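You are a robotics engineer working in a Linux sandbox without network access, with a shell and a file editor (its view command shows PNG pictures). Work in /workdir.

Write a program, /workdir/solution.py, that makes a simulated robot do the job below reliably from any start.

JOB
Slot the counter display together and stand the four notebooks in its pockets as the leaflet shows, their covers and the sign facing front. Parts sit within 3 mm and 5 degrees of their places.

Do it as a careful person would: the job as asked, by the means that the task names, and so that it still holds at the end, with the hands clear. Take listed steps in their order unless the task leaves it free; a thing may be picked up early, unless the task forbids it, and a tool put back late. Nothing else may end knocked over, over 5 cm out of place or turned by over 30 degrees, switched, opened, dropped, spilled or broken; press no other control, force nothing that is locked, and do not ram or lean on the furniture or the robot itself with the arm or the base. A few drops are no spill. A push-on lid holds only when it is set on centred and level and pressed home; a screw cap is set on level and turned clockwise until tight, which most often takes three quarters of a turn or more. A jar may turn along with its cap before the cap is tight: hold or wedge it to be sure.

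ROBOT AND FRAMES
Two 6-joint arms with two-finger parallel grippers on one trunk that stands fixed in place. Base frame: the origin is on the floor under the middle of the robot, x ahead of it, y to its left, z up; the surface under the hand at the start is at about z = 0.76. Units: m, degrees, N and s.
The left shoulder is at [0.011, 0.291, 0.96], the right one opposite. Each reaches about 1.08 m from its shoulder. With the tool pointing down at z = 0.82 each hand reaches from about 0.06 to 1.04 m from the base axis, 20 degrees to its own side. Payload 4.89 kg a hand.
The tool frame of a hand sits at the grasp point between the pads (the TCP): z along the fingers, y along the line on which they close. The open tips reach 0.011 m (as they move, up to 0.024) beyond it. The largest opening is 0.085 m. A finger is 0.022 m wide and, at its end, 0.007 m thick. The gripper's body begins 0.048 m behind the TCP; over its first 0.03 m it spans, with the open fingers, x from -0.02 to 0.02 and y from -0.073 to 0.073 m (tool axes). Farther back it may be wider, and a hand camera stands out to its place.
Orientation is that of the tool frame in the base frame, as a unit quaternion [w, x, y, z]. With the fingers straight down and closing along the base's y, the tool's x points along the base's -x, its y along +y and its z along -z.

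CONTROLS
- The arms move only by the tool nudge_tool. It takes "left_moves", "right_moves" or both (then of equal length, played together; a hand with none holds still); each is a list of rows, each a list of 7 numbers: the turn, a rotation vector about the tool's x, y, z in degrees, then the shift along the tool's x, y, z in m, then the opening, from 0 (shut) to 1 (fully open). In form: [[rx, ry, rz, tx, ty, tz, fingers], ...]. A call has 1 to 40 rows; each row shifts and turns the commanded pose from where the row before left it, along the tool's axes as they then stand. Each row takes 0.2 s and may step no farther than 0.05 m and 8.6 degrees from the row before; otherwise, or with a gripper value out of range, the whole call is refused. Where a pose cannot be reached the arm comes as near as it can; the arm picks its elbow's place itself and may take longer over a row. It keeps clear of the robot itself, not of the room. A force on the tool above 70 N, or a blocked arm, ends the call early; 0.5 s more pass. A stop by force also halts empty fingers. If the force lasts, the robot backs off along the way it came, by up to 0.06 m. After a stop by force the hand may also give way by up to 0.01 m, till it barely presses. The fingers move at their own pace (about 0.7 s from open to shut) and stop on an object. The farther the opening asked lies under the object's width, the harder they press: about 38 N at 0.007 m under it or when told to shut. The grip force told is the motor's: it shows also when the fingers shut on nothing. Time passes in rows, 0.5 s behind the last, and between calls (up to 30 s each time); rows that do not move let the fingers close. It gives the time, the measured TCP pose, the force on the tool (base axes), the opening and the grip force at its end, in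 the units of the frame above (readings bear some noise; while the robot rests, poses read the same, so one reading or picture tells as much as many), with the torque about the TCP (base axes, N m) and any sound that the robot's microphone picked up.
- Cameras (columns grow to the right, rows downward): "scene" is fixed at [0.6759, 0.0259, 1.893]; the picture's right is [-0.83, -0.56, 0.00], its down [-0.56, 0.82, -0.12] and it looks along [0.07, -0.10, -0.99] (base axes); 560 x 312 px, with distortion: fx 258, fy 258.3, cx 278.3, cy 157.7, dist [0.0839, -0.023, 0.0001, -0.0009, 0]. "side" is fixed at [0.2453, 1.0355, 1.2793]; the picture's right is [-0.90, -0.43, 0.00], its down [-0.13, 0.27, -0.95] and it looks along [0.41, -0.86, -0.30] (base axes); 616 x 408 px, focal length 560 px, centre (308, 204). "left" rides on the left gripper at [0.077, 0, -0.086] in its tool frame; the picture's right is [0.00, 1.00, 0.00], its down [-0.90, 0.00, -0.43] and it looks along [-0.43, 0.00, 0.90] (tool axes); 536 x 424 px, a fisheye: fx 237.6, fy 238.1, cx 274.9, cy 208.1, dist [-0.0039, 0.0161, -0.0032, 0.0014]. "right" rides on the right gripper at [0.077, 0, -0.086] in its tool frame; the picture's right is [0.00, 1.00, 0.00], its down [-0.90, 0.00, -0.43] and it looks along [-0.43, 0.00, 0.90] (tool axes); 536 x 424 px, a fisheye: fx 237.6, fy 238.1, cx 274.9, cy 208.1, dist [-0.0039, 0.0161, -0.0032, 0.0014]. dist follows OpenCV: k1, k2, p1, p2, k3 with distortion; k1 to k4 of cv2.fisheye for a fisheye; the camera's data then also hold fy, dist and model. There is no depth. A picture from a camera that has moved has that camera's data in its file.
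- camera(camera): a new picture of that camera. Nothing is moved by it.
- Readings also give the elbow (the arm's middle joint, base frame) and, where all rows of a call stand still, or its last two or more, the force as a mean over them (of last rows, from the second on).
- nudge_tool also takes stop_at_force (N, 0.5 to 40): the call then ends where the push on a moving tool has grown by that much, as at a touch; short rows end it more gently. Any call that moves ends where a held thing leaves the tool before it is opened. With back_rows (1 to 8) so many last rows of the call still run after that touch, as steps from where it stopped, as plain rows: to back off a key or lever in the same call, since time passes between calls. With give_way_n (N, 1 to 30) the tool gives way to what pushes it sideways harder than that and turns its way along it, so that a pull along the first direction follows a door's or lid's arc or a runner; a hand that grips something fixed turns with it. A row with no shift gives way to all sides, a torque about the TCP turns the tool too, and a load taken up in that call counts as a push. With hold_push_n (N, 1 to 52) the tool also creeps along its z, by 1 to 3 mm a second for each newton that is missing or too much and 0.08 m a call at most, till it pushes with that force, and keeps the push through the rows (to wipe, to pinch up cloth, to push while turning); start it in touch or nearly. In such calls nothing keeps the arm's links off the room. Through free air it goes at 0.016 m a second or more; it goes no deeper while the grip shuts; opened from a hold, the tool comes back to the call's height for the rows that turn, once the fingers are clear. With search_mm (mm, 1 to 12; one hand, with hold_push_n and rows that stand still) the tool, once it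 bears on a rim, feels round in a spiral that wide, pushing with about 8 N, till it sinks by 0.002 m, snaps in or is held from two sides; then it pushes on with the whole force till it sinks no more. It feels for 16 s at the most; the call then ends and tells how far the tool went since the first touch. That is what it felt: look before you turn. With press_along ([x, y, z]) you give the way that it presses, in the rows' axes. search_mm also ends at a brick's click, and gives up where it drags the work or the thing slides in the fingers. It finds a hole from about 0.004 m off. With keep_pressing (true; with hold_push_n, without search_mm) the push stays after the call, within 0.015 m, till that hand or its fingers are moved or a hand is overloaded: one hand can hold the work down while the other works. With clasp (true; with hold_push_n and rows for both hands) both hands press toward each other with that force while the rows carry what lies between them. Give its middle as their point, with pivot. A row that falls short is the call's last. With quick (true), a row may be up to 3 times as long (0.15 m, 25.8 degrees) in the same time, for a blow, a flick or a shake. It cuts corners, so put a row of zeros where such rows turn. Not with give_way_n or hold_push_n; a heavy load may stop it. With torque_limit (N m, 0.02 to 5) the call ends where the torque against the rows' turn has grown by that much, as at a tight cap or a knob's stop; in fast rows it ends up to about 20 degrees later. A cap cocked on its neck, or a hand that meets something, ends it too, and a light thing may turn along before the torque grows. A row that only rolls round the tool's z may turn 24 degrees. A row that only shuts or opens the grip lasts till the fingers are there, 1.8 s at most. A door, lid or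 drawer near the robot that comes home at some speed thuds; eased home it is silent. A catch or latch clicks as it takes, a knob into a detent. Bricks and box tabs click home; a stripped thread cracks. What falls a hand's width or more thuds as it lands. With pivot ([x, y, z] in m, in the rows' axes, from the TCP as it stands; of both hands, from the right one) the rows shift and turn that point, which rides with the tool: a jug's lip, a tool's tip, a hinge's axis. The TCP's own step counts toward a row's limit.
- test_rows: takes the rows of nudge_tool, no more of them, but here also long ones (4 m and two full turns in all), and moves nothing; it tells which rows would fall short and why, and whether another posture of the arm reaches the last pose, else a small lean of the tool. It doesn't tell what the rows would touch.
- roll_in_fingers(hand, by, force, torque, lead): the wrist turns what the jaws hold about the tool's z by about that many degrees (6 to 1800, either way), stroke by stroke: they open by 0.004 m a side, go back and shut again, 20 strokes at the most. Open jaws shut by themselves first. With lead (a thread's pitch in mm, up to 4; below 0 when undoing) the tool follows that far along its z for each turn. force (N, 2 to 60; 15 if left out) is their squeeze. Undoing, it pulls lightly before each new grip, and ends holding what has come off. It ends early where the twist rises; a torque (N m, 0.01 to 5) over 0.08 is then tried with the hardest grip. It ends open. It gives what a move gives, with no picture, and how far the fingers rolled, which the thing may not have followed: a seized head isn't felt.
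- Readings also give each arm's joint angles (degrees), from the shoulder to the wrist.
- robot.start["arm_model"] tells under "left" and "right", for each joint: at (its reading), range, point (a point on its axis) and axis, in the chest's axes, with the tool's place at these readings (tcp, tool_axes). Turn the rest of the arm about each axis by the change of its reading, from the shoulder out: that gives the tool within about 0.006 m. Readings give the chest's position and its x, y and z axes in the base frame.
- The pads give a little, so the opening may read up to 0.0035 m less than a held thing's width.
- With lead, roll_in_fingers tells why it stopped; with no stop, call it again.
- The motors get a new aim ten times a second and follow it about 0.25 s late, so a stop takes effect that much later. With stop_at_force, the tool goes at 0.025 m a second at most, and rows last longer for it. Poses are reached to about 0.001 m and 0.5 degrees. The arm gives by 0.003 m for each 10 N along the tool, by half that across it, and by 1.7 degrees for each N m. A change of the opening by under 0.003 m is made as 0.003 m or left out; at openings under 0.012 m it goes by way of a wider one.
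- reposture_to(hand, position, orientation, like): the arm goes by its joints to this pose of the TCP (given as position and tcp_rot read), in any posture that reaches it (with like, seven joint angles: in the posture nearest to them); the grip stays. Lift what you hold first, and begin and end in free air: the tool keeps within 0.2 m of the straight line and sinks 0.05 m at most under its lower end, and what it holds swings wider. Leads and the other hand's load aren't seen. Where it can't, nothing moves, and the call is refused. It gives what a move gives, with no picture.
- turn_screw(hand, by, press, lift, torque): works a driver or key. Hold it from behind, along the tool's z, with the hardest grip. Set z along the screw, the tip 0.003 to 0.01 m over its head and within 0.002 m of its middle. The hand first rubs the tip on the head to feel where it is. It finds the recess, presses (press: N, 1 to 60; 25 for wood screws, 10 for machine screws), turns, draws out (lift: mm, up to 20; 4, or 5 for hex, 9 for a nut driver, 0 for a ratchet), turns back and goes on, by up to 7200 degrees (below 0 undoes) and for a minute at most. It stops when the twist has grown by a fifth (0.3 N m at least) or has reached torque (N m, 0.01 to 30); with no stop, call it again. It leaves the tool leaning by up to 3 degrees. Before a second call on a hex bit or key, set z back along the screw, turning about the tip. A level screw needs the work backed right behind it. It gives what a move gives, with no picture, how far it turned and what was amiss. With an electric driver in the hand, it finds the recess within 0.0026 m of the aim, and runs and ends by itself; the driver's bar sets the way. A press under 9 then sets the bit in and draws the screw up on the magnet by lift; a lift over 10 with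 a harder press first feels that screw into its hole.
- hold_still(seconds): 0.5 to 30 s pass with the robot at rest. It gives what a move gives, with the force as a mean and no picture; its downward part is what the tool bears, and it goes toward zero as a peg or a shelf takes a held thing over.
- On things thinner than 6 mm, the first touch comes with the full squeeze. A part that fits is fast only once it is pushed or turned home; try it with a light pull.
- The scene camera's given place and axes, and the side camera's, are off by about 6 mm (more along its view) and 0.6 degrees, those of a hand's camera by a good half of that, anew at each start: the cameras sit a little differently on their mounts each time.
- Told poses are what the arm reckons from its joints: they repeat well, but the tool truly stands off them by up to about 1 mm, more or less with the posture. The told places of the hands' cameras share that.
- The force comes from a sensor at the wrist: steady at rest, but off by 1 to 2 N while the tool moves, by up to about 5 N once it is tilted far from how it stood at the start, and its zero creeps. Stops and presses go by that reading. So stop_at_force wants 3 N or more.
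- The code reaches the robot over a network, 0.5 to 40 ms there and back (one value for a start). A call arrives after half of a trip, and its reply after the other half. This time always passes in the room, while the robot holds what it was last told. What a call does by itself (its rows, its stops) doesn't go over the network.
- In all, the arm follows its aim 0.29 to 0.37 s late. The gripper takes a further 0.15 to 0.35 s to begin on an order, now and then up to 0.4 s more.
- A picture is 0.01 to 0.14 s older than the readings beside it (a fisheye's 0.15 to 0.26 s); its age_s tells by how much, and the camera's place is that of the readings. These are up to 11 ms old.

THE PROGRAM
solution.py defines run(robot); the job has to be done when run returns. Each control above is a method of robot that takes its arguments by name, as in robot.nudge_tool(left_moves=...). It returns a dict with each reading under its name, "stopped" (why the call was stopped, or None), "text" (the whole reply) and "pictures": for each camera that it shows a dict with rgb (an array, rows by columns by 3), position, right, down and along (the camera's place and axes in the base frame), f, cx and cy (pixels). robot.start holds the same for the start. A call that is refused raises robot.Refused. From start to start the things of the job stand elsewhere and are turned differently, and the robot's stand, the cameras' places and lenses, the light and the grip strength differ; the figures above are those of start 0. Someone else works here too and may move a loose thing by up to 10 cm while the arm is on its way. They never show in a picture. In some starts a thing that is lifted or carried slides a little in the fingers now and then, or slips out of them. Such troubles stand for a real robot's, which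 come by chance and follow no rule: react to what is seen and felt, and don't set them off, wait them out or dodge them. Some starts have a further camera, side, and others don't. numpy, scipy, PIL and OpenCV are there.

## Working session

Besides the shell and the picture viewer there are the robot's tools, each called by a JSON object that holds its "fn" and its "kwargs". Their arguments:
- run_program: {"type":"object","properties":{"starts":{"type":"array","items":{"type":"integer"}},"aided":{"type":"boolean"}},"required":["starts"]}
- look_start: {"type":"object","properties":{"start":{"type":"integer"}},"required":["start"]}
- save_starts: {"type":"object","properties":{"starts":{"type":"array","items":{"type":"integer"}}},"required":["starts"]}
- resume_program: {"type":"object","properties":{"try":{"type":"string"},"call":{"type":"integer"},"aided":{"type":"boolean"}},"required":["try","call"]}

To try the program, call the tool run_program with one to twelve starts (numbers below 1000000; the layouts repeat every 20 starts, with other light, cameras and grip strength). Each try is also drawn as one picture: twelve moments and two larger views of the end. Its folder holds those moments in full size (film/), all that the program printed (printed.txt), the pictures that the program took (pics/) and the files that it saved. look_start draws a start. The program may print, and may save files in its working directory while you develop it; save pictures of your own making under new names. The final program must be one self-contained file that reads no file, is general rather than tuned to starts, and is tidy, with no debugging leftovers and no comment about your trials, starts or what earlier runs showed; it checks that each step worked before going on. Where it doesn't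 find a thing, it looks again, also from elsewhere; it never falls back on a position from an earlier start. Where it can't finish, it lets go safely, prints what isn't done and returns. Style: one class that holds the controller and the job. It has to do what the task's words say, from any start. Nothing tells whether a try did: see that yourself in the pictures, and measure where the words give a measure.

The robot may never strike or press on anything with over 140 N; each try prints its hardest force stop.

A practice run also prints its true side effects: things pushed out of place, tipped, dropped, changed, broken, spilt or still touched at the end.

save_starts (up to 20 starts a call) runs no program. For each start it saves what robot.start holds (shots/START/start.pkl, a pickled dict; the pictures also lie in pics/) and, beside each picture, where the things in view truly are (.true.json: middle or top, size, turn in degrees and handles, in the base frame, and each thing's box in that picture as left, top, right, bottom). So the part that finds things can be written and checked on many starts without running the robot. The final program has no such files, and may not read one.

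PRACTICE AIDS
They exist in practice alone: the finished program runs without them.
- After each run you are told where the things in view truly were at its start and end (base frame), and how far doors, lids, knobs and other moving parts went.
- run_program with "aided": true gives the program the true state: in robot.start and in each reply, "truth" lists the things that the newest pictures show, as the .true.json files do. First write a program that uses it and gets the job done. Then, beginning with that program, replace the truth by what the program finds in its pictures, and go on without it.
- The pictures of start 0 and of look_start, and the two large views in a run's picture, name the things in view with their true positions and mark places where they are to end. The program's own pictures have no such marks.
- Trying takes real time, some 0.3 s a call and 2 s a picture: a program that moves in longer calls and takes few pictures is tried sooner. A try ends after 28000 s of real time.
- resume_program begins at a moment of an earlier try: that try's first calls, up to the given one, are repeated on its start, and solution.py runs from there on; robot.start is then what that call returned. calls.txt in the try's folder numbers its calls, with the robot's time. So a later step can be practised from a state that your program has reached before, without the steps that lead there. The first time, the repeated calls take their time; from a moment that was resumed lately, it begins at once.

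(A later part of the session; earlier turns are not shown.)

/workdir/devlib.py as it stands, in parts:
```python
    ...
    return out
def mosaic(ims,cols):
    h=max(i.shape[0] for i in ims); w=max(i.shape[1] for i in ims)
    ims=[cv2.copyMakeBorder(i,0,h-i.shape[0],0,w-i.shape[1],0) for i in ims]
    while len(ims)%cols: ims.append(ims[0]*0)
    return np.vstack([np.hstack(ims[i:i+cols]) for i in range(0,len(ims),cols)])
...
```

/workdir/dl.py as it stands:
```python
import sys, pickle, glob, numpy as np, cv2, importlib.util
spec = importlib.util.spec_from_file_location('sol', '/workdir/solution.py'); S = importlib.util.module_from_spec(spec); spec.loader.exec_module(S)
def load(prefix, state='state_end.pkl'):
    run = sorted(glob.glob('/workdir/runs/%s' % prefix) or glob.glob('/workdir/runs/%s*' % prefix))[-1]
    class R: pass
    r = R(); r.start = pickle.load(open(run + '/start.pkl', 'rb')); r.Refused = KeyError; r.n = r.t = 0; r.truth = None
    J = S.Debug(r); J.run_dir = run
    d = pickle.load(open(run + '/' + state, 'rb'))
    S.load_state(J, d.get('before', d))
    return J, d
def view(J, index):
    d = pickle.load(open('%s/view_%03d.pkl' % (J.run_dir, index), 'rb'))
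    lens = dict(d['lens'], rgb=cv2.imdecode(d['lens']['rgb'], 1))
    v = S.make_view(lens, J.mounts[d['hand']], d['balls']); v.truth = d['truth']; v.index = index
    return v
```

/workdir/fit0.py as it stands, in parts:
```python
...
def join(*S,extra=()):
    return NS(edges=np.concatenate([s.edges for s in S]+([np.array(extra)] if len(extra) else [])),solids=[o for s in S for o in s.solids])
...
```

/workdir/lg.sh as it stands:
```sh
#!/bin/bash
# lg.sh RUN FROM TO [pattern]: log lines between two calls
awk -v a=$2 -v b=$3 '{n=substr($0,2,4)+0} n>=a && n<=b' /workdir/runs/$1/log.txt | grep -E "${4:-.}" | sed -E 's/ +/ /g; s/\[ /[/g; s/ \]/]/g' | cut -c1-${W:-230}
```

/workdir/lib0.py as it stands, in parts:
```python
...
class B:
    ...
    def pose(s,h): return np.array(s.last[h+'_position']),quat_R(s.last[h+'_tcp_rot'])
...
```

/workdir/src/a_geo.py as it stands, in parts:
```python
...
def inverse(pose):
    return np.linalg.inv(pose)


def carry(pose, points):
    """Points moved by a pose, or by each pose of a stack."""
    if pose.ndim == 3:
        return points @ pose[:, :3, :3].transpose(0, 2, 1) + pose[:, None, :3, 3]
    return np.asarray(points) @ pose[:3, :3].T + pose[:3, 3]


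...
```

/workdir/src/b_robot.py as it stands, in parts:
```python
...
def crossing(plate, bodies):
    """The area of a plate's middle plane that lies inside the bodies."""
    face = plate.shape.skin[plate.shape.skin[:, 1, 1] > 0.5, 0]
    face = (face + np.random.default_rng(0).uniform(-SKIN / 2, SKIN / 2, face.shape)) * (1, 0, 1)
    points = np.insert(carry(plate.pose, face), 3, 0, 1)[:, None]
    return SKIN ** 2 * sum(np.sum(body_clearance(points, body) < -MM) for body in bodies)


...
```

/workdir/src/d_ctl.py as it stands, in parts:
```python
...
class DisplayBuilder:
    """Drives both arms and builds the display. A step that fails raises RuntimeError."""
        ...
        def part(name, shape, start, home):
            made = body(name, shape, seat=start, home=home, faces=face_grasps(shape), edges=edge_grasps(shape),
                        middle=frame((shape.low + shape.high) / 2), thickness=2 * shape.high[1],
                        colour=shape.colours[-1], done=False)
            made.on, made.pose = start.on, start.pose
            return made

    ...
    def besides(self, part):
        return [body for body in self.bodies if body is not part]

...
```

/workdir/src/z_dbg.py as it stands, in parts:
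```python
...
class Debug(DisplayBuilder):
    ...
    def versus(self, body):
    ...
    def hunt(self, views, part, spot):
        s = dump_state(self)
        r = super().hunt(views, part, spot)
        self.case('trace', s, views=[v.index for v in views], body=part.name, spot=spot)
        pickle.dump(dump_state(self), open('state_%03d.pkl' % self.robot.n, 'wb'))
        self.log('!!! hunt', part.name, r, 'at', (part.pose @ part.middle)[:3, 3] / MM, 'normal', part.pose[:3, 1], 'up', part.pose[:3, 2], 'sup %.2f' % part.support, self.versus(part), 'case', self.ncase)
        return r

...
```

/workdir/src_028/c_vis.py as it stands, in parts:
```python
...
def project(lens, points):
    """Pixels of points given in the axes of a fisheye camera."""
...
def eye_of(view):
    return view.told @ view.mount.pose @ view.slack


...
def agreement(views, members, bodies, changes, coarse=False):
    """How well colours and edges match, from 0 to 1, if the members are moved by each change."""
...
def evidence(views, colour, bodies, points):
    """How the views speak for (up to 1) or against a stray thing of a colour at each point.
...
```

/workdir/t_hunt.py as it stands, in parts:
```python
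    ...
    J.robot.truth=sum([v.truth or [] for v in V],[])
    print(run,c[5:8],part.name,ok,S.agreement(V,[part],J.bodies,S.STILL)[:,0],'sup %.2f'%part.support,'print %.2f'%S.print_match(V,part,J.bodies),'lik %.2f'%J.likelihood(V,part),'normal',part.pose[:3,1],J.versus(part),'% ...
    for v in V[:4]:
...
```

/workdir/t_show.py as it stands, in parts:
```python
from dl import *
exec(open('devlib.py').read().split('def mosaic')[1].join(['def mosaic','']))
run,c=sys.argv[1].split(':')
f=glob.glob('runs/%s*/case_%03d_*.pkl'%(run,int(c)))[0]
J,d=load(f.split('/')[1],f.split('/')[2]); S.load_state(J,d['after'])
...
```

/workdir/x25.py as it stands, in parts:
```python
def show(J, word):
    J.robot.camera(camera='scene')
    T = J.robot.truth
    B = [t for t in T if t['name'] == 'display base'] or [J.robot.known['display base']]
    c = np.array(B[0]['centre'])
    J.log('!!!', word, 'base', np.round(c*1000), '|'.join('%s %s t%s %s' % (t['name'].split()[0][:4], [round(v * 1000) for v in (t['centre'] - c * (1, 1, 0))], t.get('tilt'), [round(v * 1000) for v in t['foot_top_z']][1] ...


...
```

View /workdir/v/show.png

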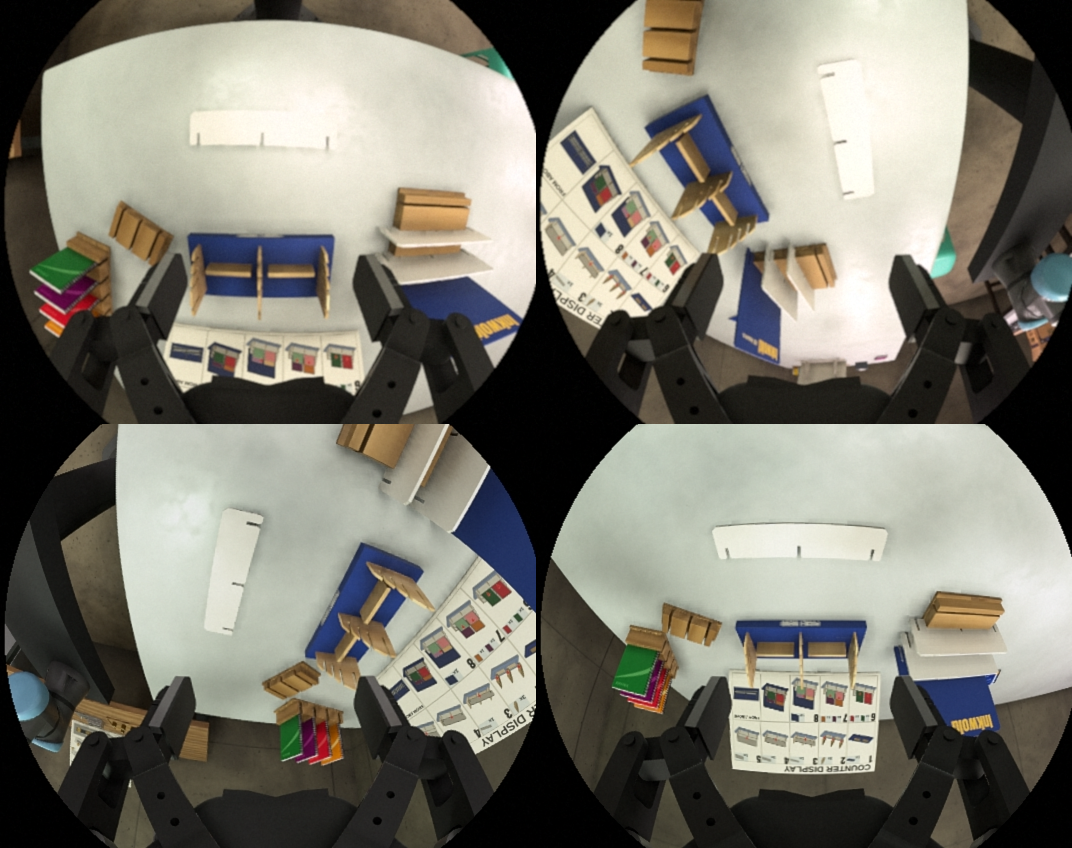

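```bash
cd /workdir && cat > t_cand.py <<'EOF'
from dl import *
exec(open('devlib.py').read().split('def mosaic')[1].join(['def mosaic','']))
run,c=sys.argv[1].split(':')
f=glob.glob('runs/%s*/case_%03d_*.pkl'%(run,int(c)))[0]
J,d=load(f.split('/')[1],f.split('/')[2]); part=[p for p in J.parts if p.name==d['body']][0]
J.bodies=[b for b in J.bodies if b is not part]
V=[view(J,i) for i in d['views']]
J.robot.truth=sum([v.truth or [] for v in V],[])
lk=S.DisplayBuilder.likelihood
def like(views,p):
    r=lk(J,views,p); o=J.besides(p); skin=p.shape.skin[::1+len(p.shape.skin)//200,0]
    print('lik %.2f'%r,S.agreement(views,[p],J.bodies,S.STILL)[:,0],'sup %.2f cross %d ev %.2f'%(p.support,S.crossing(p,o)*1e6,S.evidence(views,p.colour,o,S.carry(p.pose,skin)).mean()),'n',p.pose[:3,1],J.versus(p))
    return r
J.likelihood=like
ok=S.DisplayBuilder.hunt(J,V,part,np.r_[d['spot'][:2],J.table]); print(ok,part.support,J.versus(part))
lay='cream' if part.colour=='white' else part.colour
cv2.imwrite('v/show.png',mosaic([cv2.cvtColor((255*v.tints[v.names.index(lay)]).astype(np.uint8),cv2.COLOR_GRAY2BGR) for v in V],2))
EOF
python3 t_cand.py 030_start41:43
```

```text
lik 0.49 [0.5  0.41] sup 0.34 cross 0 ev 0.10 n [-0.  0.  1.] vs truth [-216.1   205.61   -1.09] yaw 1.7 tilt 90
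lik 0.32 [0.89 0.06] sup 0.09 cross 0 ev -0.50 n [ 0. -0. -1.] vs truth [-177.53  155.74   -1.07] yaw 17.8 tilt 90
lik 0.51 [0.48 0.49] sup 0.38 cross 0 ev 0.09 n [-0. -0.  1.] vs truth [-216.31  166.12   -1.09] yaw 1.8 tilt 90
lik 0.34 [0.89 0.05] sup 0.08 cross 0 ev -0.44 n [ 0.  0. -1.] vs truth [-179.55  195.35   -1.08] yaw 21.3 tilt 90
lik 0.17 [0.8  0.28] sup 0.32 cross 0 ev 0.31 n [-0.15  0.11 -0.98] vs truth [246.18 156.36 260.19] yaw 43.0 tilt 90
lik 0.03 [0.8 0.2] sup 0.31 cross 0 ev 0.30 n [-0.07  0.1  -0.99] vs truth [251.71 162.87 265.85] yaw 41.3 tilt 90
lik 0.03 [0.79 0.23] sup 0.30 cross 0 ev 0.27 n [ 0.11 -0.16  0.98] vs truth [253.69 164.46 265.86] yaw -40.2 tilt 90
lik 0.25 [0.87 0.23] sup 0.36 cross 0 ev 0.30 n [-0.1   0.07  0.99] vs truth [270.39 175.86 261.93] yaw -34.7 tilt 90
lik 0.36 [0.86 0.22] sup 0.36 cross 0 ev 0.27 n [-0.13  0.13  0.98] vs truth [259.73 190.54 257.26] yaw -26.3 tilt 90
lik 0.40 [0.87 0.21] sup 0.35 cross 0 ev 0.24 n [-0.12  0.21  0.97] vs truth [273.59 175.68 253.58] yaw -39.5 tilt 90
lik 0.05 [0.81 0.18] sup 0.28 cross 0 ev 0.31 n [-0.08  0.08 -0.99] vs truth [248.76 159.4  265.95] yaw 35.3 tilt 90
lik 0.26 [0.87 0.21] sup 0.33 cross 0 ev 0.28 n [ 0.12 -0.09 -0.99] vs truth [272.7  178.88 260.8 ] yaw -26.2 tilt 90
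lik -0.07 [0.34 0.29] sup 0.31 cross 2275 ev -0.72 n [ 1.   -0.07  0.05] vs truth [111.72 330.    28.92] yaw -1.8 tilt 90
lik 0.06 [0.3  0.15] sup 0.21 cross 0 ev -0.55 n [ 1.   -0.03 -0.01] vs truth [116.72 324.73  31.35] yaw 0.5 tilt 90
lik 0.02 [0.24 0.3 ] sup 0.27 cross 25 ev -0.82 n [1.   0.01 0.04] vs truth [205.24  -5.07  55.21] yaw 2.9 tilt 90
lik 0.02 [0.17 0.34] sup 0.33 cross 0 ev -0.80 n [ 1.   -0.    0.03] vs truth [202.79  -3.66  43.87] yaw 1.8 tilt 90
lik 0.38 [0.88 0.25] sup 0.34 cross 0 ev 0.20 n [-0.21  0.28  0.94] vs truth [284.64 167.75 251.4 ] yaw -38.4 tilt 90
lik 0.41 [0.86 0.21] sup 0.29 cross 0 ev 0.28 n [-0.36  0.38  0.85] vs truth [274.76 182.52 260.93] yaw -38.8 tilt 90
lik 0.40 [0.87 0.23] sup 0.36 cross 0 ev 0.20 n [-0.14  0.23  0.96] vs truth [281.27 168.13 250.44] yaw -38.7 tilt 90
lik 0.47 [0.86 0.24] sup 0.37 cross 0 ev 0.25 n [-0.14  0.23  0.96] vs truth [276.8  182.17 250.25] yaw -35.8 tilt 90
lik 0.48 [0.87 0.25] sup 0.35 cross 0 ev 0.22 n [-0.12  0.28  0.95] vs truth [284.07 177.86 246.95] yaw -39.1 tilt 90
lik 0.41 [0.87 0.22] sup 0.35 cross 0 ev 0.27 n [-0.2   0.17  0.97] vs truth [270.69 178.5  255.46] yaw -28.2 tilt 90
False 0.38034471773900197 vs truth [71.02 16.23 -1.08] yaw 0.1 tilt 90
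```

View /workdir/v/show.png

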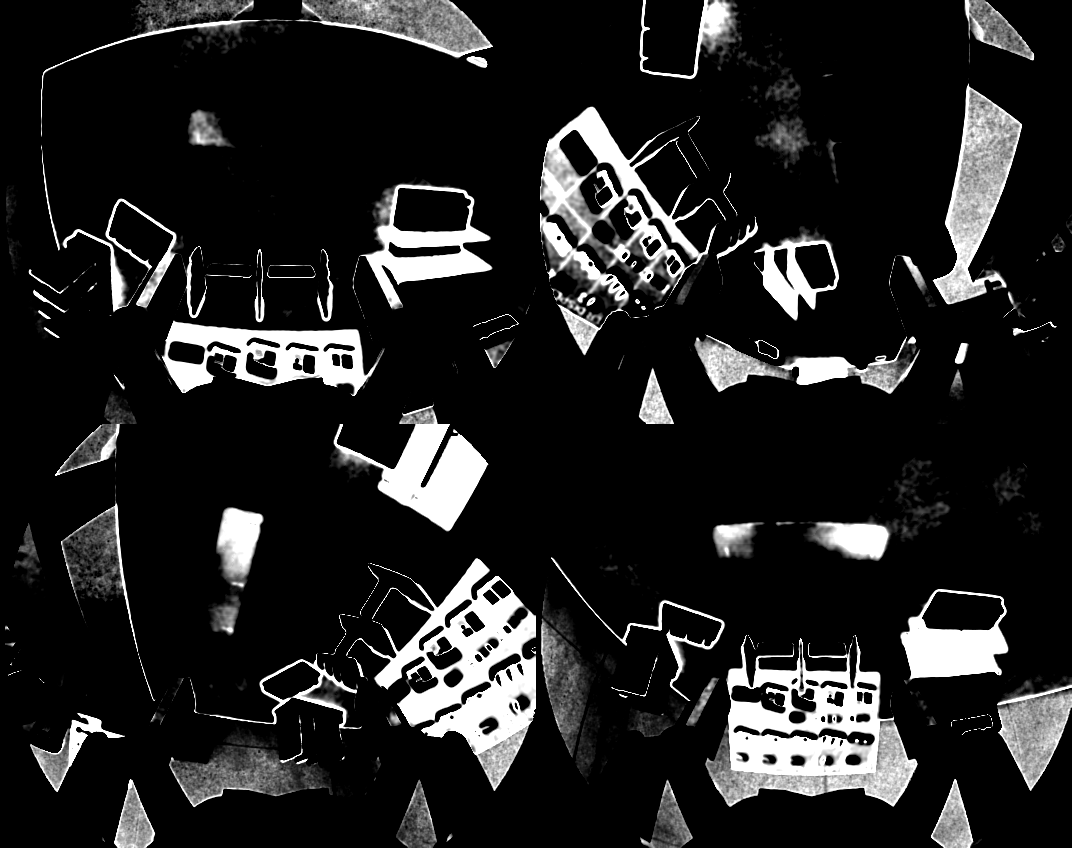

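```bash
cd /workdir && ls runs/*/case_*_trace.pkl | wc -l && cat > t_cream.py <<'EOF'
from dl import *
exec(open('devlib.py').read().split('def mosaic')[1].join(['def mosaic','']))
ims=[]
for f in sorted(glob.glob('runs/*/case_*_trace.pkl')):
    d=pickle.load(open(f,'rb'))
    if 'panel' not in d['body']: continue
    J,d=load(*f.split('/')[1:])
    V=[view(J,i) for i in d['views']]
    T=[t for t in sum([v.truth or [] for v in V],[]) if t['name'].startswith(d['body'])]
    print(f,d['body'],T[0]['centre'] if T else None,T[0].get('tilt') if T else None)
    if T and T[0].get('tilt',0)>80:
        out=[]
        for v in V:
            c=S.project(v.lens,S.carry(S.inverse(S.eye_of(v)),np.array(T[0]['centre'])+[[0,0,0],[-0.09,0,0]])).astype(int)
            rgb=cv2.blur(v.lens['rgb'],(5,5)); c=np.clip(c,0,[535,423])
            out.append('%s/%s %.2f'%(rgb[c[0,1],c[0,0]],rgb[c[1,1],c[1,0]],v.tints[v.names.index('cream')][c[0,1],c[0,0]]))
        print('   ',' '.join(out))
EOF
python3 t_cream.py
```

```text
106
runs/021_start14/case_021_trace.pkl low panel None None
runs/021_start14/case_024_trace.pkl medium panel None None
runs/021_start9/case_021_trace.pkl low panel None None
runs/021_start9/case_024_trace.pkl medium panel None None
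runs/022_start9/case_039_trace.pkl medium panel None None
runs/022_start9/case_043_trace.pkl medium panel None None
runs/023_start9/case_029_trace.pkl medium panel None None
runs/023_start9/case_040_trace.pkl tall panel None None
runs/023_start9/case_042_trace.pkl tall panel None None
runs/023_start9/case_044_trace.pkl tall panel None None
runs/024_start3/case_040_trace.pkl medium panel None None
runs/024_start3/case_044_trace.pkl medium panel None None
runs/024_start3/case_048_trace.pkl medium panel None None
runs/024_start3/case_052_trace.pkl medium panel None None
runs/024_start3/case_057_trace.pkl medium panel None None
runs/027_start9/case_033_trace.pkl medium panel None None
runs/027_start9/case_043_trace.pkl tall panel None None
runs/028_start37/case_055_trace.pkl tall panel None None
runs/028_start37/case_059_trace.pkl tall panel None None
runs/030_start40/case_032_trace.pkl low panel None None
runs/030_start41/case_036_trace.pkl low panel None None
runs/030_start41/case_040_trace.pkl low panel None None
runs/030_start41/case_043_trace.pkl low panel None None
runs/030_start41/case_044_trace.pkl low panel None None
runs/030_start41/case_054_trace.pkl low panel None None
runs/030_start41/case_059_trace.pkl low panel None None
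runs/030_start41/case_064_trace.pkl low panel None None
runs/030_start42/case_058_trace.pkl medium panel None None
runs/030_start43/case_036_trace.pkl medium panel None None
runs/030_start43/case_039_trace.pkl medium panel None None
runs/030_start43/case_056_trace.pkl tall panel None None
```

```bash
cd /workdir && python3 - <<'EOF'
from dl import *
J,d=load('030_start41','case_043_trace.pkl')
for t in view(J,d['views'][0]).truth: print({k:t[k] for k in t if k in ('name','centre','tilt','yaw','size')})
EOF
cat > t_cream.py <<'EOF'
from dl import *
exec(open('devlib.py').read().split('def mosaic')[1].join(['def mosaic','']))
ims=[]
for f in sorted(glob.glob('runs/*/case_*_trace.pkl')):
    d=pickle.load(open(f,'rb'))
    if 'panel' not in d['body']: continue
    J,d=load(*f.split('/')[1:])
    V=[view(J,i) for i in d['views']]
    T=[t for t in sum([v.truth or [] for v in V],[]) if d['body'].split()[0] in t['name'] and 'panel' in t['name']]
    print(f,d['body'],T[0]['centre'] if T else None,T[0].get('tilt') if T else None)
    if T and T[0].get('tilt',0)>80:
        out=[]
        for v in V:
            c=S.project(v.lens,S.carry(S.inverse(S.eye_of(v)),np.array(T[0]['centre'])+[[0,0.02,0],[-0.09,0,0]])).astype(int)
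            rgb=cv2.blur(v.lens['rgb'],(5,5)); c=np.clip(c,0,[535,423])
            out.append('%s/%s %.2f'%(rgb[c[0,1],c[0,0]],rgb[c[1,1],c[1,0]],v.tints[v.names.index('cream')][c[0,1],c[0,0]]))
        print('   ',' '.join(out))
EOF
python3 t_cream.py
```

```text
{'name': 'plywood cheek', 'centre': [0.75, 0.074, 0.812], 'size': [0.004, 0.092, 0.096], 'yaw': -90.0, 'tilt': 1}
{'name': 'plywood cheek', 'centre': [0.75, -0.029, 0.812], 'size': [0.004, 0.092, 0.096], 'yaw': -90.0, 'tilt': 1}
{'name': 'plywood cheek', 'centre': [0.75, -0.133, 0.812], 'size': [0.004, 0.092, 0.096], 'yaw': -90.0, 'tilt': 0}
{'name': 'low cross panel', 'centre': [0.515, -0.026, 0.762], 'size': [0.236, 0.004, 0.055], 'yaw': -92.0, 'tilt': 90}
{'name': 'medium cross panel', 'centre': [0.68, 0.296, 0.808], 'size': [0.236, 0.004, 0.08], 'yaw': -91.0, 'tilt': 0}
{'name': 'tall cross panel', 'centre': [0.73, 0.295, 0.82], 'size': [0.236, 0.004, 0.105], 'yaw': -91.0, 'tilt': 0}
{'name': 'display sign', 'centre': [0.777, 0.294, 0.881], 'size': [0.236, 0.004, 0.225], 'yaw': -91.0, 'tilt': 2}
{'name': 'green display notebook', 'centre': [0.739, -0.404, 0.841], 'size': [0.094, 0.007, 0.146], 'yaw': -107.0, 'tilt': 0}
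{'name': 'purple display notebook', 'centre': [0.787, -0.419, 0.841], 'size': [0.094, 0.007, 0.146], 'yaw': -107.0, 'tilt': 0}
{'name': 'red display notebook', 'centre': [0.834, -0.434, 0.841], 'size': [0.094, 0.007, 0.146], 'yaw': -107.0, 'tilt': 0}
{'name': 'orange display notebook', 'centre': [0.882, -0.449, 0.841], 'size': [0.094, 0.007, 0.146], 'yaw': -107.0, 'tilt': 0}
{'name': 'display base', 'centre': [0.75, -0.03, 0.785], 'size': [0.25, 0.12, 0.05], 'yaw': -90.0, 'tilt': 0}
{'name': 'cheek holder', 'centre': [0.695, -0.261, 0.773], 'size': [0.128, 0.07, 0.026], 'yaw': -122.0, 'tilt': 0}
{'name': 'panel holder', 'centre': [0.705, 0.295, 0.775], 'size': [0.17, 0.198, 0.03], 'yaw': -91.0, 'tilt': 0}
runs/021_start14/case_021_trace.pkl low panel [0.553, 0.079, 0.762] 90
    [234 231 209]/[203 207 190] 1.00 [222 219 197]/[189 191 177] 1.00 [212 213 192]/[235 250 230] 1.00 [231 229 205]/[190 195 181] 1.00
runs/021_start14/case_024_trace.pkl medium panel [0.511, 0.289, 0.764] 90
    [229 224 204]/[192 193 180] 1.00 [197 190 171]/[164 164 152] 1.00 [219 216 198]/[178 184 170] 1.00 [224 220 203]/[184 188 175] 1.00
runs/021_start9/case_021_trace.pkl low panel [0.578, 0.027, 0.762] 90
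    [234 252 238]/[217 239 229] 1.00 [226 243 228]/[204 225 215] 1.00 [177 182 166]/[190 205 187] 1.00 [216 221 204]/[172 183 172] 1.00
runs/021_start9/case_024_trace.pkl medium panel [0.498, 0.221, 0.764] 89
    [228 244 231]/[199 219 211] 1.00 [209 224 210]/[189 210 202] 1.00 [215 219 206]/[175 187 176] 1.00 [247 252 238]/[204 215 205] 1.00
runs/022_start9/case_039_trace.pkl medium panel [0.545, 0.072, 0.762] 90
    [214 230 215]/[210 230 222] 1.00 [197 212 199]/[205 223 216] 1.00 [206 212 194]/[181 194 180] 1.00 [218 223 209]/[182 194 182] 1.00
runs/022_start9/case_043_trace.pkl medium panel [0.545, 0.072, 0.762] 90
    [248 255 252]/[237 255 251] 1.00 [218 234 220]/[198 219 210] 1.00 [202 207 190]/[181 194 180] 1.00 [223 229 214]/[182 192 181] 1.00
runs/023_start9/case_029_trace.pkl medium panel [0.542, 0.088, 0.762] 90
    [232 249 235]/[234 254 248] 1.00 [229 246 230]/[200 222 213] 1.00 [188 193 177]/[166 179 165] 1.00 [221 227 212]/[185 196 184] 1.00
runs/023_start9/case_040_trace.pkl tall panel [0.501, -0.028, 0.762] 90
    [237 255 242]/[218 243 231] 1.00 [253 255 255]/[237 255 252] 1.00 [191 198 180]/[186 201 187] 1.00 [222 227 212]/[180 193 182] 1.00
runs/023_start9/case_042_trace.pkl tall panel [0.488, -0.028, 0.762] 90
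    [227 245 231]/[211 235 223] 1.00 [232 250 235]/[230 253 245] 1.00 [185 191 174]/[179 194 178] 1.00 [213 219 204]/[173 184 172] 1.00
runs/023_start9/case_044_trace.pkl tall panel [0.477, -0.027, 0.762] 90
    [246 255 251]/[230 255 244] 1.00 [217 234 219]/[215 238 229] 1.00 [188 194 177]/[183 199 182] 1.00 [223 229 214]/[179 191 179] 1.00
runs/024_start3/case_040_trace.pkl medium panel [0.693, 0.035, 0.795] 31
runs/024_start3/case_044_trace.pkl medium panel [0.693, 0.035, 0.795] 31
runs/024_start3/case_048_trace.pkl medium panel [0.693, 0.035, 0.795] 31
runs/024_start3/case_052_trace.pkl medium panel [0.693, 0.035, 0.796] 30
runs/024_start3/case_057_trace.pkl medium panel [0.687, 0.034, 0.793] 38
runs/027_start9/case_033_trace.pkl medium panel [0.553, 0.077, 0.762] 90
    [221 238 223]/[221 241 234] 1.00 [210 226 211]/[218 239 230] 1.00 [195 200 184]/[168 180 167] 1.00 [234 240 225]/[196 209 196] 1.00
runs/027_start9/case_043_trace.pkl tall panel [0.498, -0.034, 0.762] 90
    [230 248 235]/[212 237 226] 1.00 [255 254 255]/[246 255 255] 1.00 [186 192 175]/[180 195 180] 1.00 [202 207 193]/[164 176 165] 1.00
runs/028_start37/case_055_trace.pkl tall panel [0.7, 0.118, 0.834] 1
runs/028_start37/case_059_trace.pkl tall panel [0.702, 0.118, 0.834] 2
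runs/030_start40/case_032_trace.pkl low panel [0.75, 0.202, 0.795] 0
runs/030_start41/case_036_trace.pkl low panel [0.656, 0.002, 0.762] 90
    [254 247 236]/[239 236 219] 0.00 [255 255 252]/[255 255 242] 0.00 [218 218 204]/[210 216 203] 0.64 [220 220 204]/[187 193 179] 0.89
runs/030_start41/case_040_trace.pkl low panel [0.658, 0.009, 0.762] 90
    [252 244 229]/[243 237 223] 0.00 [254 254 245]/[254 251 235] 0.00 [201 201 184]/[197 204 189] 1.00 [223 223 214]/[190 195 181] 0.00
runs/030_start41/case_043_trace.pkl low panel [0.515, -0.026, 0.762] 90
    [254 251 241]/[240 238 221] 0.00 [254 254 245]/[252 247 234] 0.00 [224 225 211]/[217 224 213] 0.57 [237 237 223]/[204 212 198] 0.26
runs/030_start41/case_044_trace.pkl low panel [0.515, -0.026, 0.762] 90
    [254 254 242]/[254 254 238] 0.00 [240 230 209]/[226 223 206] 1.00 [232 232 223]/[207 215 202] 0.00 [238 239 231]/[221 227 216] 0.00
runs/030_start41/case_054_trace.pkl low panel [0.515, -0.026, 0.762] 90
    [254 254 246]/[231 231 209] 0.00 [250 241 233]/[222 221 204] 0.00 [230 230 225]/[218 224 214] 0.00 [229 230 215]/[226 227 212] 0.00
runs/030_start41/case_059_trace.pkl low panel [0.515, -0.026, 0.762] 90
    [254 251 232]/[217 217 197] 0.00 [254 254 246]/[234 233 214] 0.00 [231 231 227]/[219 226 216] 0.00 [224 225 211]/[221 221 206] 0.00
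runs/030_start41/case_064_trace.pkl low panel [0.515, -0.026, 0.762] 90
    [243 234 217]/[201 202 182] 0.00 [255 254 245]/[238 237 219] 0.00 [227 227 220]/[212 219 209] 0.00 [221 222 208]/[218 219 204] 0.00
runs/030_start42/case_058_trace.pkl medium panel [0.702, 0.229, 0.83] 0
runs/030_start43/case_036_trace.pkl medium panel [0.63, 0.31, 0.792] 90
    [205 211 204]/[162 171 168] 1.00 [186 192 187]/[145 153 152] 1.00 [199 210 206]/[152 168 166] 1.00 [221 234 231]/[106  88  60] 1.00
runs/030_start43/case_039_trace.pkl medium panel [0.6, 0.237, 0.79] 90
    [206 212 202]/[180 189 187] 1.00 [210 217 207]/[178 188 185] 1.00 [195 208 200]/[159 175 173] 1.00 [225 239 233]/[166 183 183] 1.00
runs/030_start43/case_056_trace.pkl tall panel [0.751, 0.008, 0.892] 1
```

```bash
cd /workdir && W=220 ./lg.sh 030_start40 0 2000 '!!!|===|take|draw_out|MOVED|seated|final' | tail -75; python3 t_cand.py 030_start40:64 | tail -32; python3 t_show.py 030_start40:64
```

```text
[223 626s] grip left x -30 z 3 lean 30 flip 0 gap 4.0 force 38.7 final True
[261 706s] === MOVE tall panel to base left x -110 z 3 lean 45 flip 0 cost 1.86
[272 738s] grip left x -110 z 3 lean 45 flip 0 gap 4.0 force 39.1 final True
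[296 807s] === MOVE green notebook to base right x 0 z -11 lean 0 flip 1 cost 0.13
[307 836s] grip right x 0 z -11 lean 0 flip 1 gap 7.2 force 43.1 final True
[309 846s] !!! DROP green notebook carry 0.80 [-30.9 -136.84 222.98]
[311 849s] !!! FAIL RuntimeError('the green notebook left the fingers')
[311 849s] === MOVE green notebook to base right x 0 z -7 lean -30 flip 1 cost 0.34
[322 879s] !!! hunt green notebook False at [818.9 -216.83 982.8] normal [1. -0.05 -0.] up [-0. -0. 1.] sup 0.45 vs truth [-3.1 99.17 149.8] yaw -40.8 tilt 90 case 55
[335 930s] !!! hunt green notebook False at [818.9 -216.83 982.8] normal [1. -0.05 -0.] up [-0. -0. 1.] sup 0.57 vs truth [-3.1 99.17 149.8] yaw -40.8 tilt 90 case 58
[348 981s] !!! hunt green notebook False at [818.9 -216.83 982.8] normal [1. -0.05 -0.] up [-0. -0. 1.] sup 0.40 vs truth [-3.1 99.17 149.8] yaw -40.8 tilt 90 case 61
[362 1032s] !!! hunt green notebook False at [818.9 -216.83 982.8] normal [1. -0.05 -0.] up [-0. -0. 1.] sup 0.47 vs truth [-3.1 99.17 149.8] yaw -40.8 tilt 90 case 64
[362 1032s] !!! FAIL LookupError('the green notebook is lost')
[362 1032s] === MOVE green notebook to base right x 0 z -7 lean -30 flip 1 cost 0.34
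[376 1084s] !!! hunt green notebook False at [818.9 -216.83 982.8] normal [1. -0.05 -0.] up [-0. -0. 1.] sup 0.51 vs truth [-3.1 99.17 149.8] yaw -40.8 tilt 90 case 68
[388 1130s] !!! hunt green notebook False at [818.9 -216.83 982.8] normal [1. -0.05 -0.] up [-0. -0. 1.] sup 0.44 vs truth [-3.1 99.17 149.8] yaw -40.8 tilt 90 case 71
[400 1179s] !!! hunt green notebook False at [818.9 -216.83 982.8] normal [1. -0.05 -0.] up [-0. -0. 1.] sup 0.37 vs truth [-3.1 99.17 149.8] yaw -40.8 tilt 90 case 74
[416 1235s] !!! hunt green notebook False at [818.9 -216.83 982.8] normal [1. -0.05 -0.] up [-0. -0. 1.] sup 0.52 vs truth [-3.1 99.17 149.8] yaw -40.8 tilt 90 case 77
[416 1235s] !!! FAIL LookupError('the green notebook is lost')
[416 1235s] === MOVE green notebook to base right x 0 z -7 lean -30 flip 1 cost 0.34
[430 1288s] !!! hunt green notebook True at [821.4 -315.56 832.34] normal [1. 0.03 0.] up [0.03 -1. -0.] sup 0.77 vs truth [-0.6 0.44 -0.66] yaw -25.1 tilt 90 case 81
[431 1308s] take right faces F [0.7 0.5 0.5] [0.5 -1. -0.1]
[438 1339s] grip right x -6 z -15 lean 75 flip 0 gap 7.2 force 42.9 final False
[440 1347s] draw_out True dF [-0.4 0. -2.6]
[440 1347s] !!! hand_over from right
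[447 1365s] take left faces F [0.2 0.1 -1.] [0.8 -0.9 -4.1]
[454 1390s] grip left x 0 z -144 lean -135 flip 0 gap 7.2 force 43.2 final False
[457 1402s] !!! hand_over from left
[461 1413s] take right faces F [0.9 -1.4 -0.7] [0.4 -0.8 -1.8]
[470 1435s] grip right x 0 z -11 lean 0 flip 1 gap 7.2 force 43.2 final True
[487 1482s] seated green notebook True [-0.13 -0.42 -0.21] [0.15 -0.23 0.34] sup 0.79 vs truth [-0.04 -0.02 -0.85] yaw 0.2 tilt 0 case 89
[487 1482s] === MOVE red notebook to base right x 0 z -4 lean -30 flip 0 cost 0.36
[497 1514s] grip right x 0 z -4 lean -30 flip 0 gap 7.2 force 42.4 final True
[512 1554s] seated red notebook True [-0.08 -0.96 -0.29] [-0.21 -0.15 0.23] sup 0.81 vs truth [-1.43 -1.25 -0.18] yaw -0.0 tilt 0 case 94
[512 1554s] === MOVE purple notebook to base right x 0 z 0 lean -30 flip 0 cost 0.58
[523 1585s] grip right x 0 z 0 lean -30 flip 0 gap 7.2 force 42.9 final True
[542 1628s] seated purple notebook True [-0.1 -0.5 -0.13] [0.07 0.05 0.25] sup 0.88 vs truth [-0.52 -0.63 -0.7] yaw 0.0 tilt 0 case 100
[542 1628s] === MOVE orange notebook to base right x 0 z 0 lean -30 flip 0 cost 0.72
[554 1659s] grip right x 0 z 0 lean -30 flip 0 gap 7.2 force 42.6 final True
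[556 1672s] !!! DROP orange notebook hover 0.95 [-7.26 51.88 246.37]
[558 1675s] !!! FAIL RuntimeError('the orange notebook left the fingers')
[558 1675s] === MOVE orange notebook to base left x 0 z 0 lean 60 flip 0 cost 1.28
[570 1707s] !!! hunt orange notebook False at [842.87 -29.12 1006.61] normal [1. -0. 0.01] up [-0.01 -0.01 1.] sup 0.45 vs truth [3.87 17.88 103.61] yaw -1.2 tilt 18 case 105
[583 1755s] !!! hunt orange notebook False at [842.87 -29.12 1006.61] normal [1. -0. 0.01] up [-0.01 -0.01 1.] sup 0.54 vs truth [3.87 17.88 103.61] yaw -1.2 tilt 18 case 108
[596 1804s] !!! hunt orange notebook True at [838.9 -44.24 905.6] normal [1. -0.03 0.07] up [-0.07 -0.24 0.97] sup 0.62 vs truth [-0.1 2.76 2.6] yaw -1.5 tilt 18 case 112
[598 1825s] take right faces F [0.6 0.5 0.1] [1.1 -0.1 -0.9]
[604 1855s] grip right x 0 z 0 lean -30 flip 1 gap 7.2 force 42.9 final True
[606 1863s] draw_out True dF [0.2 0. -1.3]
[618 1887s] !!! get_past True
[623 1895s] seated orange notebook True [0.21 0.28 0.02] [0.42 -0.1 0.17] sup 0.82 vs truth [-0.66 -0.54 -0.56] yaw 0.1 tilt 0 case 116
[623 1895s] === MOVE sign to base left x -110 z -67 lean 45 flip 0 cost 1.11
[636 1932s] grip left x -110 z -67 lean 45 flip 0 gap 4.0 force 38.9 final True
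[638 1942s] !!! DROP sign hover 0.86 [45.28 34.13 258.47]
[640 1945s] !!! FAIL RuntimeError('the sign left the fingers')
[640 1945s] === MOVE sign to base left x -90 z -47 lean 60 flip 0 cost 1.63
[651 1978s] !!! hunt sign True at [918.71 4.4 838.66] normal [0.7 -0.01 0.72] up [-0.72 0.01 0.7] sup 0.81 vs truth [-0.29 -0.6 -1.34] yaw 0.2 tilt 46 case 121
[651 1978s] take left faces F [0.4 0.3 -0.7] [1.1 -0.3 -0.1]
[658 2022s] grip left x -110 z -67 lean 45 flip 0 gap 4.0 force 39.5 final True
[660 2030s] draw_out True dF [-0.2 -0.6 -1.7]
[682 2094s] === SETTLE
[706 2154s] seated green notebook True [-0.06 0.02 -0.02] [-0.12 0.07 -0.08] sup 0.73 vs truth [-0.84 -0.09 -0.89] yaw -0.1 tilt 0 case 126
[706 2154s] seated red notebook True [-0.88 -0.56 0.59] [-0.08 0.34 1.87] sup 0.84 vs truth [-2.36 0.41 -0.18] yaw 1.8 tilt 0 case 127
[706 2154s] seated purple notebook True [-0.03 -0.07 -0.33] [0.72 -0.15 -0.15] sup 0.70 vs truth [3.06 -0.88 -1.21] yaw -0.2 tilt 4 case 128
[706 2154s] seated orange notebook True [-0.14 -0.04 0.3] [1.31 0.05 0.67] sup 0.59 vs truth [1.39 -0.03 -0.38] yaw 0.6 tilt 5 case 129
[708 2160s] final left cheek [0. -1. 0.] tilt 2 [0.764, 0.86]
[708 2160s] final middle cheek [0. -1. 0.] tilt 1 [0.764, 0.86]
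[708 2160s] final right cheek [0. -1. 0.] tilt 1 [0.764, 0.86]
[708 2160s] final low panel [0. 0. 0.5] tilt 1 [0.78, 0.835]
[708 2160s] final medium panel [0. 0. -0.] tilt 1 [0.78, 0.86]
[708 2160s] final tall panel [0. -1. 0.5] tilt 0 [0.78, 0.885]
[708 2160s] final green notebook [0.25 -0.5 0.] tilt 0 [0.78, 0.926]
[708 2160s] final red notebook [1.25 -0.5 0.] tilt 0 [0.78, 0.926]
[708 2160s] final purple notebook [-4.75 0.5 0.] tilt 4 [0.81, 0.956]
[708 2160s] final orange notebook [-3.75 -0.5 0.] tilt 5 [0.81, 0.956]
[708 2160s] final sign [0. -1. 0.5] tilt 0 [0.78, 1.005]
lik -0.26 [0.03 0.02] sup 0.09 cross 3875 ev -0.25 n [ 0. -0.  1.] vs truth [303.29 481.94 -70.44] yaw 42.9 tilt 90
lik -0.33 [0.   0.02] sup 0.09 cross 2825 ev -0.44 n [-0. -0. -1.] vs truth [291.44 478.32 -70.41] yaw -22.1 tilt 90
lik -0.32 [0.09 0.01] sup 0.08 cross 3425 ev -0.53 n [-0. -0. -1.] vs truth [303.26 487.25 -70.41] yaw -41.2 tilt 90
lik -0.23 [0.   0.11] sup 0.21 cross 5125 ev -0.23 n [-0. -0.  1.] vs truth [275.69 463.9  -70.39] yaw -25.5 tilt 90
lik -0.76 [0.1 0.1] sup 0.18 cross 0 ev -0.01 n [ 0.   -0.99  0.13] vs truth [-146.85   14.76  133.01] yaw 9.5 tilt 90
lik -0.85 [0. 0.] sup 0.00 cross 0 ev 0.00 n [-0.42  0.58 -0.69] vs truth [-170.66   70.99  151.48] yaw -5.3 tilt 90
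lik -0.86 [0. 0.] sup 0.00 cross 0 ev -0.00 n [ 0.68 -0.38  0.62] vs truth [-188.45   47.74  137.51] yaw 31.8 tilt 90
lik -0.77 [0.02 0.17] sup 0.28 cross 0 ev -0.06 n [0.22 0.86 0.46] vs truth [-153.43   47.03  127.49] yaw 11.2 tilt 90
lik -0.65 [0.15 0.27] sup 0.34 cross 0 ev -0.01 n [-0.05  0.94 -0.33] vs truth [-148.87   39.38  139.32] yaw 42.4 tilt 90
lik -0.85 [0. 0.] sup 0.00 cross 0 ev 0.00 n [-0.85 -0.19  0.49] vs truth [-102.46   50.28  155.9 ] yaw -23.5 tilt 90
lik -0.85 [0. 0.] sup 0.00 cross 0 ev 0.00 n [ 0.84  0.43 -0.34] vs truth [-118.33   70.95  135.16] yaw 10.3 tilt 90
lik -0.79 [0.   0.13] sup 0.25 cross 0 ev -0.01 n [-0.67 -0.75 -0.01] vs truth [-142.02   34.89  110.97] yaw 9.6 tilt 90
lik -0.22 [0. 0.] sup 0.00 cross 975 ev -0.10 n [ 0.97 -0.23  0.01] vs truth [-101.69 -158.67    5.71] yaw 38.6 tilt 90
lik -0.21 [0. 0.] sup 0.00 cross 1050 ev -0.06 n [ 0.98 -0.22  0.  ] vs truth [-101.18 -158.46    7.21] yaw 39.4 tilt 90
lik -0.12 [0.16 0.51] sup 0.46 cross 725 ev -0.68 n [ 1.    0.01 -0.02] vs truth [  1.82 183.42  11.91] yaw -37.1 tilt 90
lik 0.10 [0.16 0.47] sup 0.46 cross 0 ev -0.72 n [ 1.    0.01 -0.01] vs truth [  2.29 184.24  19.76] yaw -37.7 tilt 90
lik -0.13 [0.26 0.6 ] sup 0.43 cross 3575 ev -0.69 n [1.   0.07 0.04] vs truth [ 26.07 187.55 -16.02] yaw -34.1 tilt 90
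lik 0.04 [0.36 0.64] sup 0.49 cross 2700 ev -0.47 n [0.98 0.06 0.17] vs truth [ 35.35 188.33 -14.55] yaw -34.9 tilt 90
lik -0.14 [0.17 0.53] sup 0.52 cross 1775 ev -0.81 n [ 1.   -0.01 -0.07] vs truth [  1.63 185.72  -5.26] yaw -38.4 tilt 90
lik -0.19 [0.17 0.52] sup 0.39 cross 1300 ev -0.93 n [ 1.   -0.01 -0.04] vs truth [  1.01 209.37   6.37] yaw -38.5 tilt 90
lik -0.18 [0.14 0.51] sup 0.39 cross 1775 ev -0.85 n [ 0.99 -0.11 -0.01] vs truth [  1.05 210.27   9.57] yaw -44.3 tilt 90
lik -0.16 [0.18 0.51] sup 0.37 cross 725 ev -0.87 n [0.99 0.12 0.01] vs truth [  1.96 199.56  10.22] yaw -31.5 tilt 90
False 0.46953910789688535 vs truth [ -3.1   99.17 149.8 ] yaw -40.8 tilt 90
```

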